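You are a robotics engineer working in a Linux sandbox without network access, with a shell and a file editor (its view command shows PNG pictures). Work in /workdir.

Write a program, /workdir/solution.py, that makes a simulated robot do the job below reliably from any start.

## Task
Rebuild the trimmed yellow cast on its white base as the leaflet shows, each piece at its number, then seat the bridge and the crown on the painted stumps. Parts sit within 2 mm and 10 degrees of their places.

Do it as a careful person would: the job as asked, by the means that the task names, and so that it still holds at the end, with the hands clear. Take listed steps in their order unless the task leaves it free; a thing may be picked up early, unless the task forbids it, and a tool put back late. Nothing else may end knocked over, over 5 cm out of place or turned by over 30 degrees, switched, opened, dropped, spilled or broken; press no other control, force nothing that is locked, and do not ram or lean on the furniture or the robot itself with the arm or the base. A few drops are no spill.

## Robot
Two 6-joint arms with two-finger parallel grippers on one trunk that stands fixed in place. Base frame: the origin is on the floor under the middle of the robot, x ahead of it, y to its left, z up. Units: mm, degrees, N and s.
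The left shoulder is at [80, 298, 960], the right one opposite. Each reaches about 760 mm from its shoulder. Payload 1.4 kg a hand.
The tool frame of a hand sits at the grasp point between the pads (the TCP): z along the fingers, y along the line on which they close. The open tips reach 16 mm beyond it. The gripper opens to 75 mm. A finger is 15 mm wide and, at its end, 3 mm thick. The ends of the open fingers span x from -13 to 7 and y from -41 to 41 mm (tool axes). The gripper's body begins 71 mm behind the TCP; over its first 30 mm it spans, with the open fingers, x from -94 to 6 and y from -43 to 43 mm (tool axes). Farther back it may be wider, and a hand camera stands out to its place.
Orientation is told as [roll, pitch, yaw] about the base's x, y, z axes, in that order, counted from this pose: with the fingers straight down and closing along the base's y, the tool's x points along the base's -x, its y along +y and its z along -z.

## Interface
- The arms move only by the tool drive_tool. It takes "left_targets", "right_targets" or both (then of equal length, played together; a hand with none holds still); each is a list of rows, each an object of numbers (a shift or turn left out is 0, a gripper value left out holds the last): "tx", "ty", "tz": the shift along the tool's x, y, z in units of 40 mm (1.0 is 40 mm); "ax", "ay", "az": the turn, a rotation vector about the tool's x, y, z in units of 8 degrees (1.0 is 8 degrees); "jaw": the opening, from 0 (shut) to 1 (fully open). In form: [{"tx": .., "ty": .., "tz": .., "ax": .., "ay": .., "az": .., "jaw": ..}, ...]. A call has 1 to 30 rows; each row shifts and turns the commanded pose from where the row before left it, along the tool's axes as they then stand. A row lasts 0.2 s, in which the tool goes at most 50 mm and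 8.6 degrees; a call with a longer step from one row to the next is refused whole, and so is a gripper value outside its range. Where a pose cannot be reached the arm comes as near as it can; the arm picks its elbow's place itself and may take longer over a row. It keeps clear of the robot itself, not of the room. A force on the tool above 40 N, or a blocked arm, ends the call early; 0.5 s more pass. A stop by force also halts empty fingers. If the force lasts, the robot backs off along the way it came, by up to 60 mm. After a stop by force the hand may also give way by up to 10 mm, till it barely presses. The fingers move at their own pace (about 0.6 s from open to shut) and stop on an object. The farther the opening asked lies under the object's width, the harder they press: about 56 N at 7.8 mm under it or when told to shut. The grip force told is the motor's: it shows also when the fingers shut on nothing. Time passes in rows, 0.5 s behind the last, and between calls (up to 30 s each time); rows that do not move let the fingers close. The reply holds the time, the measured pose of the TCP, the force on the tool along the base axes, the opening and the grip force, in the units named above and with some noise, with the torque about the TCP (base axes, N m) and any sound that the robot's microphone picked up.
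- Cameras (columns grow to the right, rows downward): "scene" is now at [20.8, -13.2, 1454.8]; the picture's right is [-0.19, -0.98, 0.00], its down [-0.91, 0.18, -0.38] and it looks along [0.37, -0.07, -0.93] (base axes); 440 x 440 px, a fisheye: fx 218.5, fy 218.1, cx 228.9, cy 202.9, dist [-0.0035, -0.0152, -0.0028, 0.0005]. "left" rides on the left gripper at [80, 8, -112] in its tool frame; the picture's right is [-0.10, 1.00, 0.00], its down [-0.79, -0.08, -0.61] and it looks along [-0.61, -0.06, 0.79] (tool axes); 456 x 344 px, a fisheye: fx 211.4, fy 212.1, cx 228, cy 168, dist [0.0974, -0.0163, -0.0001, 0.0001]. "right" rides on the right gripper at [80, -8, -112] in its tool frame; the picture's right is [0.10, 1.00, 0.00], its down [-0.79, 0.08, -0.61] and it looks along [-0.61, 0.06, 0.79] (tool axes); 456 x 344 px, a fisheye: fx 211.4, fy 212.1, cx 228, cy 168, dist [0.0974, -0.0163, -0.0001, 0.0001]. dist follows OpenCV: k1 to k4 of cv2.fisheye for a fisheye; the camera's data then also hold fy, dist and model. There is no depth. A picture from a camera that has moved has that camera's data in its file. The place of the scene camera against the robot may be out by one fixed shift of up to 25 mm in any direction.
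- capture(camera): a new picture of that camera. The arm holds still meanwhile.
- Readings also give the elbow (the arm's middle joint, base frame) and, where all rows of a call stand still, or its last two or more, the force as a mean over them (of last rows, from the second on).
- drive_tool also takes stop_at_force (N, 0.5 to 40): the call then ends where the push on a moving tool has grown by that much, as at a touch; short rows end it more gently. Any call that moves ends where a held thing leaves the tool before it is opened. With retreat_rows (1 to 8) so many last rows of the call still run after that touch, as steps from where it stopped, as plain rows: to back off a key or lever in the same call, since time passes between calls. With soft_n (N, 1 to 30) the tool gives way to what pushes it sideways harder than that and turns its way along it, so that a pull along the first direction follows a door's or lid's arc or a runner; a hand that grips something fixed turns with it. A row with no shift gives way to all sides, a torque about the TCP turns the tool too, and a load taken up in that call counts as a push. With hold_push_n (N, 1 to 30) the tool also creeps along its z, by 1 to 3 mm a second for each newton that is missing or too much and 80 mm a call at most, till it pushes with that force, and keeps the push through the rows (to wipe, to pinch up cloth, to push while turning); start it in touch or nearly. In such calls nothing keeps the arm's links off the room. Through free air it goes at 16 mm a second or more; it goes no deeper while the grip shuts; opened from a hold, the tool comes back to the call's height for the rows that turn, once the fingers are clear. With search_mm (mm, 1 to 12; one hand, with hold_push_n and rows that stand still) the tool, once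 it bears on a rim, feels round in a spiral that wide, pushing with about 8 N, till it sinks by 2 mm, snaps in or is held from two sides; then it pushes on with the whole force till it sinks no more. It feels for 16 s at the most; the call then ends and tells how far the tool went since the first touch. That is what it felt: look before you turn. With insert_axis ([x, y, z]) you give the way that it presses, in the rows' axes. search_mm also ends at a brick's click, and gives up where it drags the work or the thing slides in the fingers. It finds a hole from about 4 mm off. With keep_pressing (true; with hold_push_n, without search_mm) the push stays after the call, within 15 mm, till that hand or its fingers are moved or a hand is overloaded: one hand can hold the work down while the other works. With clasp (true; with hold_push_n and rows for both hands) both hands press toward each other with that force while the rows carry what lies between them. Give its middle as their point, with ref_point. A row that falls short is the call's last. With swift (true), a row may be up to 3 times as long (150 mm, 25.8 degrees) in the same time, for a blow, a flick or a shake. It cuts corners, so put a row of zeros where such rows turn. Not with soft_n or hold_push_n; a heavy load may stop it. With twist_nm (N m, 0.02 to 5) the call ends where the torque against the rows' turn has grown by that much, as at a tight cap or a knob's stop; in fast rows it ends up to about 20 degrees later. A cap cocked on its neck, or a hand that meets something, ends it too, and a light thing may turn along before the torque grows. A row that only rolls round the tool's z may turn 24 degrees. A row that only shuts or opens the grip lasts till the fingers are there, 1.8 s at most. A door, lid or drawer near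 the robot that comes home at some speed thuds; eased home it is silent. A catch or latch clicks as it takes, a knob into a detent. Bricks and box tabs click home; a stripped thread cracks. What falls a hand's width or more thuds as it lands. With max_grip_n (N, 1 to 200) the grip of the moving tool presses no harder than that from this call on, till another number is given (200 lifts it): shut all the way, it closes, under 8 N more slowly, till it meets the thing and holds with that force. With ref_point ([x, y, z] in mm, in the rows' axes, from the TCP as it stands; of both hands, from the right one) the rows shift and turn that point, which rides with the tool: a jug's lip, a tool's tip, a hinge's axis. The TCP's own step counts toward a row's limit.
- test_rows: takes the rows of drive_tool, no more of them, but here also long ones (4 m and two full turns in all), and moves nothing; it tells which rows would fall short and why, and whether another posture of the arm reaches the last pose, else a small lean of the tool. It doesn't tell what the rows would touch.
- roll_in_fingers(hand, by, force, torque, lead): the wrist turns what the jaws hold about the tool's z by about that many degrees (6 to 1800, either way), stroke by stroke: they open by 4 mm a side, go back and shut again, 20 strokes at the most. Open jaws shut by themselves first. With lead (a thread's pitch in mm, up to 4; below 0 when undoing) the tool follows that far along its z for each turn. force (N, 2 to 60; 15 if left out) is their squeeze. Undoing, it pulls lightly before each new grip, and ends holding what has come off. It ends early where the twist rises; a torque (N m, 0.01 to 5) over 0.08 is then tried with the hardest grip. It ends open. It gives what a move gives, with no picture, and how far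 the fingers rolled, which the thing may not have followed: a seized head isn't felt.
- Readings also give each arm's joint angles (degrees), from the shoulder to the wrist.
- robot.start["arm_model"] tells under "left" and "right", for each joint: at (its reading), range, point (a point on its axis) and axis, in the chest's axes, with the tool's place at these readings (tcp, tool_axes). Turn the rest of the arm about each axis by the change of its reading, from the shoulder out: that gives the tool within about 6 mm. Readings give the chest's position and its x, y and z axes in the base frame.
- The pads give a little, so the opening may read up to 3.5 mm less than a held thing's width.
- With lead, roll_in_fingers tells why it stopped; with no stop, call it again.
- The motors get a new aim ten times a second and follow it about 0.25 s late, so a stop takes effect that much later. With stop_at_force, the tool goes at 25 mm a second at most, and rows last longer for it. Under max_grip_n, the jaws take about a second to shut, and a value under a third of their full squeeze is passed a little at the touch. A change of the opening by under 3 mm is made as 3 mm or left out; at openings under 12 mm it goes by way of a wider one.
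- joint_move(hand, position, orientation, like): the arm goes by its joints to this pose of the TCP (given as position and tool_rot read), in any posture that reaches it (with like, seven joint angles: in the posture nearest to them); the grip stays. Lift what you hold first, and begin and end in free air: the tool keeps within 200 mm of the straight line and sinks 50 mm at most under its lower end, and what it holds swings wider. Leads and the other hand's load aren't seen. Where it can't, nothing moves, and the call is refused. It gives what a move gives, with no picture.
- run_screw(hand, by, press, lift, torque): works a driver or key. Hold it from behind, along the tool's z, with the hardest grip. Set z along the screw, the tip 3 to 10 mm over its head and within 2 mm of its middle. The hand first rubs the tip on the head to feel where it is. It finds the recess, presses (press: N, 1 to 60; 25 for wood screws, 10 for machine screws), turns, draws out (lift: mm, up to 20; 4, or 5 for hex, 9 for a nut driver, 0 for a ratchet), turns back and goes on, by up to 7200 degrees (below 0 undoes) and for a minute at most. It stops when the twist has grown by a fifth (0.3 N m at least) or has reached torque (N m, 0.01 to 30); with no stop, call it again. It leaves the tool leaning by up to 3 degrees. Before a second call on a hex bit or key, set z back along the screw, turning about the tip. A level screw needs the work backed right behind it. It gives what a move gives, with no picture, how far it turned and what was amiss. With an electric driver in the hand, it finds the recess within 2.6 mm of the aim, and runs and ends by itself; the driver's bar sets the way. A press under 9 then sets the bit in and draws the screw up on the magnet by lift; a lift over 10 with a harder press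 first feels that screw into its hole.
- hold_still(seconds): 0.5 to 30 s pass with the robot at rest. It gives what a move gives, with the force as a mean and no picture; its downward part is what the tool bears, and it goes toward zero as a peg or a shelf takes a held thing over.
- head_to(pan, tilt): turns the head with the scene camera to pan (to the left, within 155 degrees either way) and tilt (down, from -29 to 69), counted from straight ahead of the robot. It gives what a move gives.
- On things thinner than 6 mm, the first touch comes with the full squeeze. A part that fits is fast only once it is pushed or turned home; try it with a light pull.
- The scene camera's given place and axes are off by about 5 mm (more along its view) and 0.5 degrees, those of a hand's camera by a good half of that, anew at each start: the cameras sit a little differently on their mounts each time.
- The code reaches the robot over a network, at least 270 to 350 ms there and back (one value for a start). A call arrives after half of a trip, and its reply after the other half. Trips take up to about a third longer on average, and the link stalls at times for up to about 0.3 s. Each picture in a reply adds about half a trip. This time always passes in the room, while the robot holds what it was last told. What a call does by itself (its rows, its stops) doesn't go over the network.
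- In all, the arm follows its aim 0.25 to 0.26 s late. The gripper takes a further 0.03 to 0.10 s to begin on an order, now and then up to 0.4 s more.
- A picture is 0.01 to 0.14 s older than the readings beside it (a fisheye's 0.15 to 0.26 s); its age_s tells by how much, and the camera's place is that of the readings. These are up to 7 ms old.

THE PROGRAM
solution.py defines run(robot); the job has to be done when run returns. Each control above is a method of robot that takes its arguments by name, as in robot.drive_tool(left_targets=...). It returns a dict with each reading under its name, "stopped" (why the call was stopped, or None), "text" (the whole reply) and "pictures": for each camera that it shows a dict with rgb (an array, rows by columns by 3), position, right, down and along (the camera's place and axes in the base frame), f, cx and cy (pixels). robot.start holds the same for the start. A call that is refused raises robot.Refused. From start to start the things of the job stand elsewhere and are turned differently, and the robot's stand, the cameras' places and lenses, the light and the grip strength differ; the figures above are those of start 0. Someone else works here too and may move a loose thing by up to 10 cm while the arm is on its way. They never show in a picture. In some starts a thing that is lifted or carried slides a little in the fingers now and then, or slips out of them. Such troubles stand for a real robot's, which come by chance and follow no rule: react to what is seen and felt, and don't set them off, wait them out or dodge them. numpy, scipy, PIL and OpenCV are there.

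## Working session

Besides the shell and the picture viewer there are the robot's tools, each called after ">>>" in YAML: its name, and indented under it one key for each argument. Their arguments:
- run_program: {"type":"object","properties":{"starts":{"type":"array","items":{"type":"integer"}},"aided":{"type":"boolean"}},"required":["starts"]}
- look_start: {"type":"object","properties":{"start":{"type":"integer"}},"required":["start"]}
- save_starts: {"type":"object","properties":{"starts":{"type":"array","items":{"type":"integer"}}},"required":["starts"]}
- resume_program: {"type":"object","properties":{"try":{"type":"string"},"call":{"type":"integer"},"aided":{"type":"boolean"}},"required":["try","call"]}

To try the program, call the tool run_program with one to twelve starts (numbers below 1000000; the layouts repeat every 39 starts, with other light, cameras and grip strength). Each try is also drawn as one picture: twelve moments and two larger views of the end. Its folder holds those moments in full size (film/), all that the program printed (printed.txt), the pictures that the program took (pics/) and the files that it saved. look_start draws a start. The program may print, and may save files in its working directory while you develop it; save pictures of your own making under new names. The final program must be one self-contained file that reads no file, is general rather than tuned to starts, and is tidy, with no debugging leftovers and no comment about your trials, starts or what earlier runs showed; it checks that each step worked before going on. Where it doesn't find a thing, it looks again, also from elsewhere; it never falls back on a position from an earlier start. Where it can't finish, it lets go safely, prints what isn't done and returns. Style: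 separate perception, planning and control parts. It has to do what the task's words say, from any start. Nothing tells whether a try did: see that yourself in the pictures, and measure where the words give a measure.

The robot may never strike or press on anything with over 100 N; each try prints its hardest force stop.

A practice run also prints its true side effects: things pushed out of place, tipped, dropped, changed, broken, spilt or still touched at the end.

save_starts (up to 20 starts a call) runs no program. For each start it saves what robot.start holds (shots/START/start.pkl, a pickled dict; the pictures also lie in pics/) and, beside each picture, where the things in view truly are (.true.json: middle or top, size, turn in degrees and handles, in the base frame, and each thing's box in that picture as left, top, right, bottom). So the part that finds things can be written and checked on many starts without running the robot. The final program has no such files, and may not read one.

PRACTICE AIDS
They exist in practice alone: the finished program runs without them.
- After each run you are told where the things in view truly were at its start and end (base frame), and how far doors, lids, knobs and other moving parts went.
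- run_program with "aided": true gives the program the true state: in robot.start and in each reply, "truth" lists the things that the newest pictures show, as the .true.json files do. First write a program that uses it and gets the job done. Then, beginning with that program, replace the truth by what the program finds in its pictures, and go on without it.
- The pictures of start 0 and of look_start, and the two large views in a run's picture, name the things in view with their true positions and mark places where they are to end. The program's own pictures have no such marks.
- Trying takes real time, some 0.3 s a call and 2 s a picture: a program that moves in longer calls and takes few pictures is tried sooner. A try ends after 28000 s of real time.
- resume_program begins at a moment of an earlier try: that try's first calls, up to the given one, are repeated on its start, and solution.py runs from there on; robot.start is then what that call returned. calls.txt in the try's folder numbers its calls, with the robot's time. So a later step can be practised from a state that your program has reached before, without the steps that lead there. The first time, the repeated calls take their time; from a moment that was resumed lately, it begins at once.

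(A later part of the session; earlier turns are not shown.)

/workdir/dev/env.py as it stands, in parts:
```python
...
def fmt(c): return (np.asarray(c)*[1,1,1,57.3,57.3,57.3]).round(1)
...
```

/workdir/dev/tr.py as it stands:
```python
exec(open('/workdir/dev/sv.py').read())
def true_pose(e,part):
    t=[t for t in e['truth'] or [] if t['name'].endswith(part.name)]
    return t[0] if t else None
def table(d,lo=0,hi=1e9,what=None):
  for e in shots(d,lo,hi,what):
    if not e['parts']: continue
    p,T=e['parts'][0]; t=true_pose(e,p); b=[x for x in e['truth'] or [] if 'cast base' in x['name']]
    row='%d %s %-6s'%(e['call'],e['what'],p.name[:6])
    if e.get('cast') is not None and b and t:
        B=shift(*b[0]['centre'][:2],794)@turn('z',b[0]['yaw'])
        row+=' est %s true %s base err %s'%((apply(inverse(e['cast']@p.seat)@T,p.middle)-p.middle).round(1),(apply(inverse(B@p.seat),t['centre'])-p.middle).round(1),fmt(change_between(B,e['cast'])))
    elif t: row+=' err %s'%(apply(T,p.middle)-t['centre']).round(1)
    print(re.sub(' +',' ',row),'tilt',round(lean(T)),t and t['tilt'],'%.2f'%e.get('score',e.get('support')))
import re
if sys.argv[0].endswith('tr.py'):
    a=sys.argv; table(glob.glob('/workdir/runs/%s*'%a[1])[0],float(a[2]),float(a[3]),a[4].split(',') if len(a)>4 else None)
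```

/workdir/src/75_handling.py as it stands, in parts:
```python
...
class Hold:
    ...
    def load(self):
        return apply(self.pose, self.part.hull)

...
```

```bash
cd /workdir; head -22 runs/034_start4/printed.txt; python dev/tr.py 034 490 720; python dev/sv.py 034 495 556 - 20 45
```

```text
305 pick long front piece right tilt 0 off -1.3 tries 1 [-0.2 1.6 -1.2] w 37.5 37.0 sc 1.35
317 put 2 3 [-1.1 -0.8 1.8 -0.1 0.1 -0.3] 0.2
335 pick long front piece left tilt 0 off 2.3 tries 0 [0.1 0.2 0.6] w 15.5 14.6 sc 1.35
353 in  [4. -5.8 10.8] [-0.5 0.2 5.3] P[-0.2 -0.1 1.4] P[-0. 0. 1.2] aim [-0.5 0.1 10.5] h 0.5 [0.8 0.4 0.7]
359 check [-0. -0. 0.5 0.3 1.4 -1.3] 1.29
CK 5 359
Trouble: the green die is not where it was
368
402 pick green die right tilt 0 off 4.6 tries 2 [-0.6 -0.3 0.9] w 14.0 13.2 sc 1.20
413 put 0 1 [0.4 -1.5 4.1 -0. 0.1 0.3] -0.6
433 pick green die left tilt -7 off 2.3 tries 1 [0.1 -0.2 -0.9] w 14.0 13.1 sc 1.41
451 in  [3. -2.5 9.9] [0.3 0.3 6.5] P[0.7 -0. -0.4] P[0.5 -0.1 0.] aim [-0.1 0.1 9.8] h 0.1 [-1.1 1.6 2.9]
457 check [0. -0. 0.8 0. -0. -0.1] 1.28
CK 6 457
477 pick molar piece right tilt -7 off 0.9 tries 4 [0. 0.4 0.8] w 14.0 13.0 sc 1.42
487 put 90 1 [-0.6 0.5 5.5 -0.1 -0. -0.4] 0.3
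509 pick molar piece left tilt -45 off 3.7 tries 2 [-0.5 0.5 -0.8] w 14.0 13.2 sc 1.30
512 slid [0.5 -0.1 -1.3 -1. 5.7 -0.5]
519 put 0 1 [2. -2.6 5.8 -0.3 -0.4 -0.2] -0.2
545 pick molar piece left tilt -7 off 2.1 tries 2 [0. 0.5 -0.3] w 14.0 0.0 sc 1.16
Trouble: the fingers do not hold the molar piece as meant
545
493 sight molar err [ 0.5 0.5 -3.2] tilt 89 90 1.30
497 sight molar err [ 4. -1.3 3.1] tilt 90 90 1.32
499 sight molar err [ 3.6 -5.6 1. ] tilt 87 90 1.41
502 sight molar err [2. 1.2 3.4] tilt 86 90 1.33
504 sight molar err [ 1.6 -2.3 1.6] tilt 85 90 1.17
506 sight molar err [ 2.1 -3.4 2.7] tilt 92 90 1.31
508 sight molar err [ 2.2 -3.3 2.6] tilt 86 90 1.30
512 held molar err [ 1. -0.8 3.4] tilt 83 89 1.15
515 held molar err [3.2 1. 4.9] tilt 3 7 1.32
520 held molar err [4. 1.2 4.8] tilt 2 6 1.30
525 sight molar err [-5.5 -6.5 11.9] tilt 0 90 0.44
525 sight molar err [ 3. 0.5 10.8] tilt 1 90 0.89
529 sight molar err [-1.6 -2.9 6.4] tilt 0 90 1.09
531 sight molar err [-5.6 -8.2 13.4] tilt 0 90 1.18
533 sight molar err [-3.5 -6.2 11.7] tilt 1 90 1.16
535 sight molar err [-4.8 -7.2 11.2] tilt 0 90 1.16
538 sight molar err [ -7.8 -11.5 13.3] tilt 1 90 1.24
540 sight molar err [-6.3 -8.3 12.6] tilt 0 90 1.22
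542 sight molar err [-9.1 -8.4 12.8] tilt 0 90 1.17
544 sight molar err [-8.4 -8.8 12.4] tilt 0 90 1.16
551 sight molar err [-0.2 -2.4 2.5] tilt 1 90 1.02
553 sight molar err [-2.2 0.3 1.6] tilt 0 90 0.95
555 sight molar err [-5.6 -5.5 8.8] tilt 1 90 0.78
555 sight molar err [ -8.1 -13.4 13.1] tilt 0 90 0.72
580 sight molar err [ 1.1 0.3 -0.1] tilt 92 90 1.27
582 sight molar err [ 1. -0. 0.2] tilt 90 90 1.26
585 sight molar err [1.6 0.6 2. ] tilt 90 90 1.26
587 sight molar err [1.7 1. 2.4] tilt 89 90 1.26
591 held molar err [2.3 1.6 2.1] tilt 89 90 1.29
594 held molar err [ 1.4 -0.9 0.9] tilt 89 91 1.34
599 held molar err [ 1. -1.2 2.1] tilt 90 91 1.29
604 sight molar err [ 2.6 -0.5 -1. ] tilt 90 90 1.37
608 sight molar err [2.6 2.5 0.1] tilt 90 90 1.25
610 sight molar err [ 1.7 2.4 -0.7] tilt 85 90 1.37
613 sight molar err [-1.7 -1.7 0.8] tilt 85 90 1.15
615 sight molar err [0.4 0.9 0.8] tilt 96 90 1.16
617 sight molar err [-1.2 -1. 1.5] tilt 88 90 1.18
619 sight molar err [-4.3 -4.3 1.6] tilt 96 90 1.00
621 sight molar err [-3.5 -4.4 1.7] tilt 96 90 1.05
623 sight molar err [-4.6 -6.4 2.1] tilt 97 90 1.05
625 sight molar err [-3.5 -4.4 1.7] tilt 99 90 0.96
627 sight molar err [-3.5 -4.2 1.8] tilt 98 90 0.98
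634 sight molar err [0.9 0.2 0.1] tilt 89 90 1.28
636 sight molar err [ 2. 1.3 -2.8] tilt 90 90 1.36
639 sight molar err [ 1.9 1.3 -0.5] tilt 87 90 1.35
641 sight molar err [1.7 1. 0.2] tilt 87 90 1.32
643 sight molar err [1. 0.3 0.1] tilt 87 90 1.32
645 sight molar err [ 0.9 1. -0.3] tilt 89 90 1.33
647 sight molar err [1.4 1.5 1.5] tilt 80 90 1.32
651 held molar err [ 1. 0. -0.] tilt 81 89 1.31
654 held molar err [-0.1 1.2 0.3] tilt 91 98 1.34
660 held molar err [-1.3 1. 0.6] tilt 91 98 1.38
665 sight molar err [ 0.1 3.8 -2.9] tilt 90 90 1.33
669 sight molar err [ 2.2 0.4 -3.1] tilt 93 90 0.98
671 sight molar err [ 2.1 0.5 -4.5] tilt 89 90 1.03
674 sight molar err [ 2.3 -0.3 3.5] tilt 93 90 0.97
676 sight molar err [ 2.2 -0.2 3.6] tilt 93 90 1.00
680 held molar err [ 2.7 -1. 4.3] tilt 91 90 0.97
683 held molar err [ 2.1 -1.1 1.5] tilt 1 1 1.17
689 held molar err [ 3.6 -0.3 4.6] tilt 52 1 1.07
694 sight molar err [ 9.7 -5.3 -2.3] tilt 1 0 1.29
697 sight molar err [ 3.9 0.4 -1.3] tilt 0 0 1.38
699 sight molar err [ 3.3 -1.1 -0.9] tilt 0 0 1.38
702 sight molar err [4.9 1.5 0.4] tilt 0 0 1.27
704 sight molar err [ 2.2 -0.3 0.6] tilt 0 0 1.36
706 sight molar err [ 2.5 -0.8 0.5] tilt 0 0 1.37
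710 held molar err [ 1.6 -0.6 0.4] tilt 2 1 1.30
713 held molar est [ 2.8 -4.8 44.3] true [ 2. -4.4 45.5] base err [ 0.5 2.7 1.4 -0.1 0.3 0.5] tilt 0 0 1.28
715 held molar est [ 3.9 -1.1 23.8] true [ 1.8 -0.8 25.5] base err [ 0.1 1.3 1.8 -0.1 0.2 0.4] tilt 0 1 1.16
717 held molar est [ 3.7 -1.8 15.1] true [ 1.3 -1.6 16.5] base err [0.5 1.5 1.7 0.3 0.1 0.4] tilt 0 1 1.06
719 held molar est [ 1.7 -0.2 4.5] true [0.1 0.2 5.5] base err [-0.2 1. 1.4 -0.1 0.3 0.4] tilt 1 2 1.11
```

View /workdir/dev/a.png

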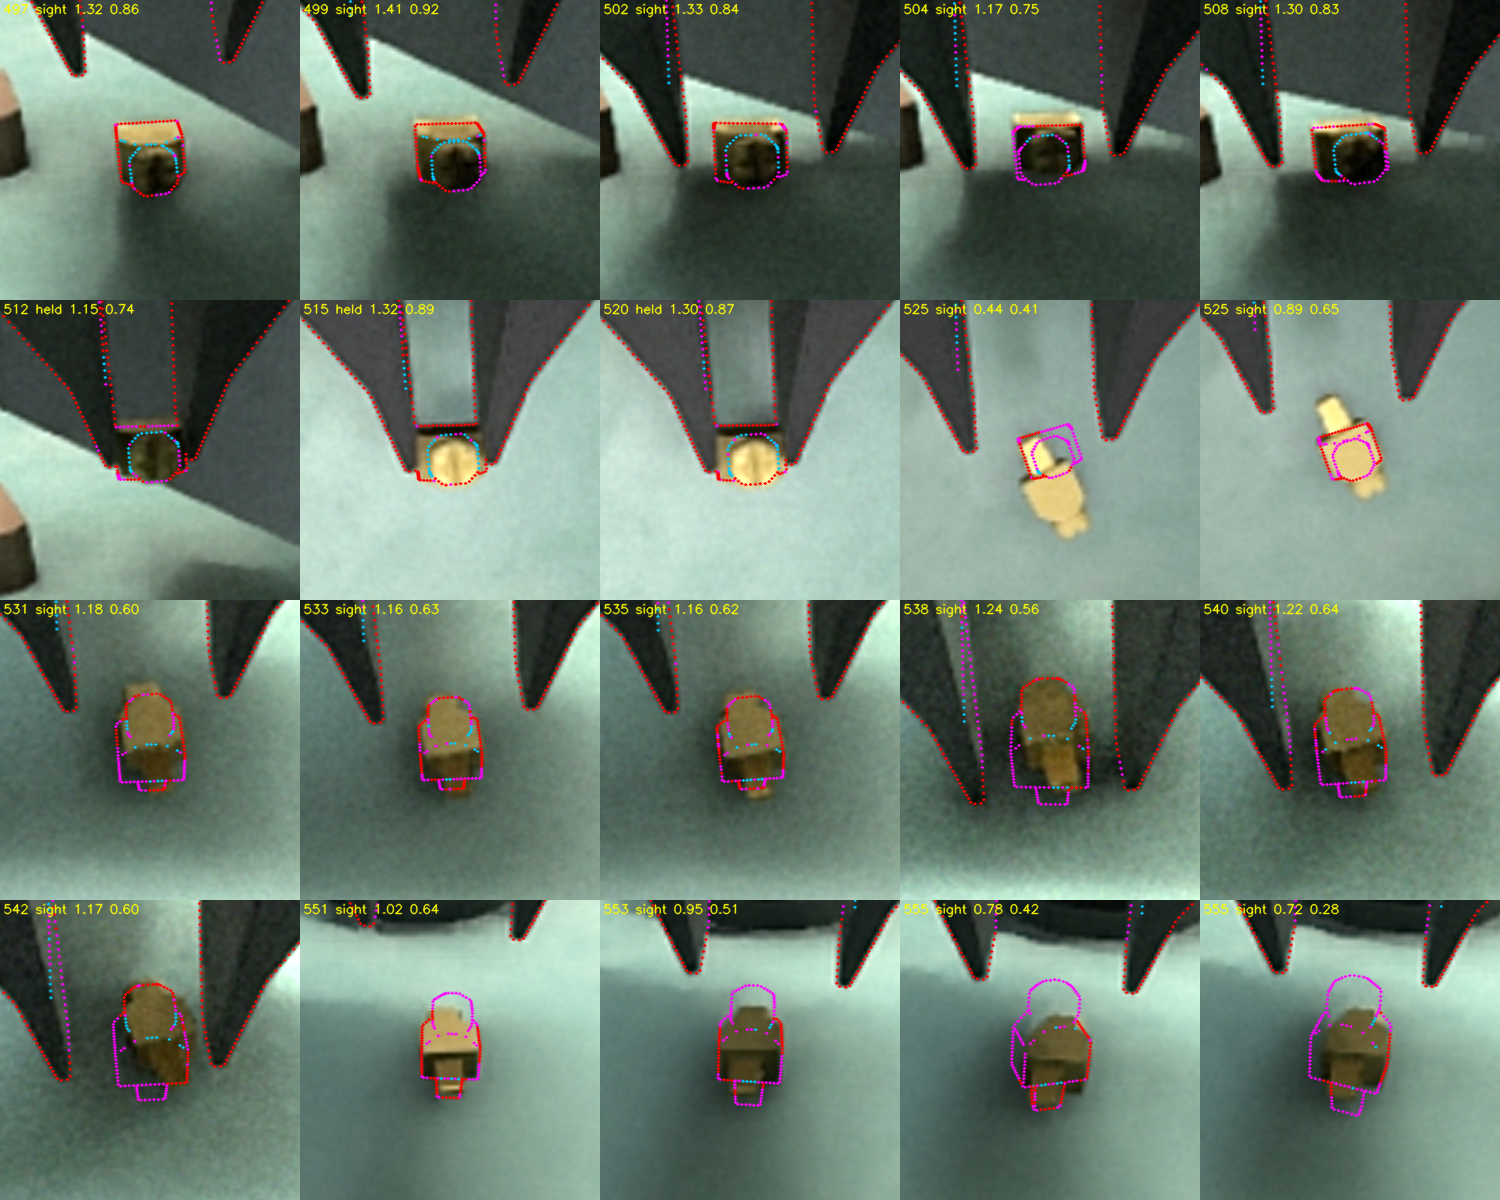

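```bash
cd /workdir; python dev/tr.py 034 720 810; python dev/sv.py 034 736 810 - 25 32
```

```text
721 held molar est [2. 0. 1.2] true [ 1. -0.3 2.5] base err [-0.9 0.4 0.7 0.1 0.4 0.2] tilt 2 2 1.05
723 held molar est [2.2 0.1 0.3] true [ 1. -0.3 1.5] base err [-1.9 -0.1 0. 0.1 0.7 0.2] tilt 2 2 1.02
725 held molar est [ 2.2 -0.1 -0. ] true [ 1. -0.3 0.5] base err [-2.6 0.4 -1. -0. 1. 0.2] tilt 3 2 1.14
732 check molar est [ 0.2 -0.1 0.6] true [ 0.1 0.2 -0.5] base err [1.1 1.8 0. 0. 0. 0.3] tilt 1 0 1.14
736 sight bridge err [ 2.1 -1.3 -5. ] tilt 0 0 0.87
738 sight bridge err [0.3 3.1 2.8] tilt 0 0 0.97
740 sight bridge err [-0.3 1.3 1.9] tilt 0 0 1.03
743 sight bridge err [0.5 2.7 2.2] tilt 0 0 1.11
745 sight bridge err [-0.1 1.4 2.7] tilt 0 0 1.07
747 sight bridge err [-0. 1.5 3.1] tilt 0 0 1.03
751 held bridge err [-1.1 2.2 1.5] tilt 1 0 1.20
754 held bridge est [ 2.1 -1.8 20.8] true [ 2.2 -2. 19.8] base err [ 2.3 4. 1. -0.1 -0.6 0.3] tilt 0 1 0.69
756 held bridge est [-2.1 -4.5 17.6] true [-1.6 -5.2 15.8] base err [ 1.2 1.5 0.4 -0.5 -0.7 0. ] tilt 1 1 0.64
758 held bridge est [ 1.1 -2.2 9.6] true [ 1.4 -2.6 7.8] base err [ 2. 2.9 0.5 -0.1 -0.7 0.5] tilt 1 1 0.63
760 held bridge est [-0.2 -2. 6.5] true [ 0. -2.5 4.8] base err [ 1.4 2.8 -0.2 -0.1 -0.1 0.5] tilt 1 1 0.64
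762 held bridge est [-0.4 -0. 2.9] true [ 0.1 -1.1 0.8] base err [ 1.4 2.6 -0.3 -0.3 -1.4 1.2] tilt 1 1 0.68
764 held bridge est [-0.8 0. 2. ] true [ 0.1 -1.1 0.8] base err [ 0.7 2.4 -0.1 -0.1 -1. 1. ] tilt 1 1 0.68
766 held bridge est [-0.9 0.3 2.4] true [ 0.1 -1.1 0.8] base err [-0.1 2.5 -1.4 -0.1 -1. 1. ] tilt 1 1 0.71
772 check bridge est [-0.2 -1.1 0.4] true [-0.5 -0.3 0.8] base err [1.1 1.8 0. 0. 0. 0.3] tilt 18 0 1.03
774 check bridge est [-0.1 0.5 0.6] true [-0.5 -0.3 0.8] base err [1.1 1.8 0. 0. 0. 0.3] tilt 7 0 0.96
778 sight crown err [ 0.2 -0.5 -1.2] tilt 0 0 0.86
780 sight crown err [ 1.8 -0.5 -1.4] tilt 0 0 0.87
782 sight crown err [-0.5 1.8 -1.4] tilt 0 0 0.88
784 sight crown err [ 7. -0.5 -4.8] tilt 0 0 0.71
787 sight crown err [-3.6 1.5 0.5] tilt 0 0 0.83
789 sight crown err [-1.1 0.9 -0.2] tilt 0 0 1.00
791 sight crown err [-1.4 0.9 -0.2] tilt 0 0 0.80
793 sight crown err [-3.5 1.2 0.6] tilt 0 0 0.87
795 sight crown err [-4.4 2.2 1.2] tilt 0 0 0.84
797 sight crown err [-4.5 2.7 1.1] tilt 0 0 0.80
799 sight crown err [-6. 3.8 1.2] tilt 0 0 0.80
801 sight crown err [-5.8 3.9 1.3] tilt 0 0 0.71
```

View /workdir/dev/a.png

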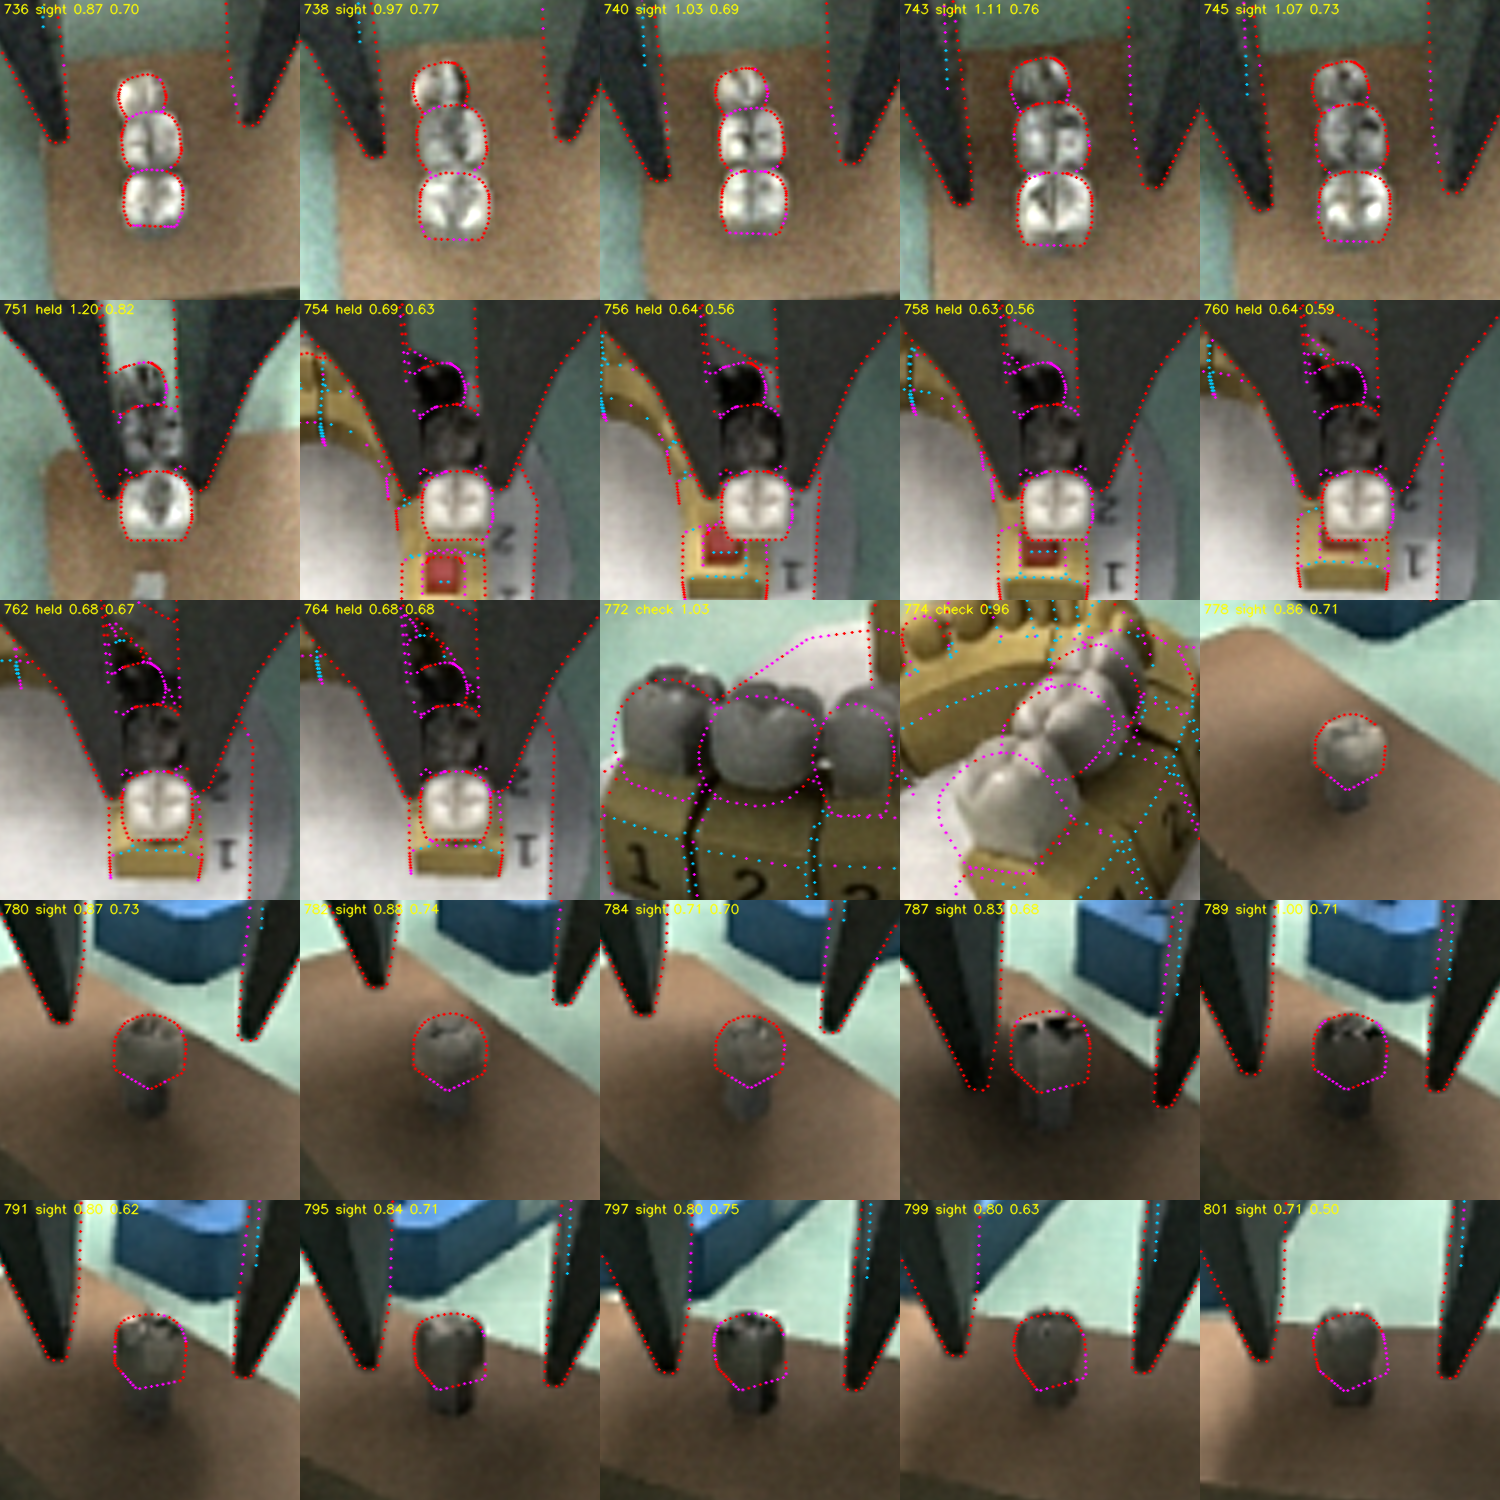

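```bash
cd /workdir; python - <<'EOF'
exec(open('/workdir/dev/sv.py').read().split("if sys.argv[0]")[0])
for d in ['runs/034_start4','runs/028_start4','runs/026_start0','runs/026_start4']:
    L=pickle.load(open(d+'/log.pkl','rb'))
    for a,e in zip(L,L[1:]):
        if a['kind']=='held' and (a['steady'][0]<.62 or a['free'][0]>a['steady'][1]-.03):
            print(d[5:8],a['call'],e['parts'][0][0].name[:5],'sup %.2f sc %.2f'%a['steady'][:2],fmt(a['steady'][2]),'free %.2f'%a['free'][0],fmt(a['free'][1]),a['slid'])
EOF
python dev/sv.py 034 604 692 - 20 36
```

```text
034 512 molar sup 0.53 sc 0.94 [ 0.4 -0.4  0.7  1.4  2.   1.5] free 1.15 [ 0.5 -0.1 -1.3 -1.   5.7 -0.5] True
034 651 molar sup 0.80 sc 1.31 [ 1.2 -0.2  1.  -1.1 -1.3 -2. ] free 1.28 [-1.3  0.   4.5 -1.  -7.4 -1.6] False
034 689 molar sup 0.59 sc 0.97 [-0.1 -0.1  0.5  0.   0.4 -1.4] free 1.07 [ -6.6  -0.6   2.    3.1 -51.7  -2.2] True
034 756 bridg sup 0.56 sc 0.64 [-0.2  0.1  0.4 -0.  -0.1 -0.4] free 0.61 [-2.5  0.4 13.1 -0.8 28.2 -2.7] False
034 758 bridg sup 0.56 sc 0.63 [-0.2  0.1  0.2 -0.  -0.1 -0.7] free 0.59 [-2.9  0.3 13.5  0.5 26.7 -3.7] False
034 760 bridg sup 0.59 sc 0.64 [-0.1  0.2  0.1 -0.3 -0.1 -1. ] free 0.56 [-0.7  0.2  1.  -0.8 -0.3 -0.5] False
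026 209 gap p sup 0.82 sc 1.31 [-0.5  0.1  0.4 -2.1 -0.4  3.5] free 1.28 [-2.3 -0.1  3.3 -4.   0.9  3.7] False
026 215 gap p sup 0.80 sc 0.90 [-0.5  0.1  0.4 -0.9 -0.6  0.9] free 0.88 [-0.2  0.1 -1.4 -0.2 -8.4  2.8] False
026 381 blue  sup 0.74 sc 0.98 [-0.1  0.   0.5 -0.4  1.2 -0.5] free 0.96 [ 0.4 -0.   0.3 -0.1  4.6 -0.4] False
026 123 red d sup 0.59 sc 0.79 [ 0.2 -0.7 -0.   2.   0.1 -1.4] free 1.00 [ 3.  -0.8  0.2  2.5 -1.  -0.7] True
```

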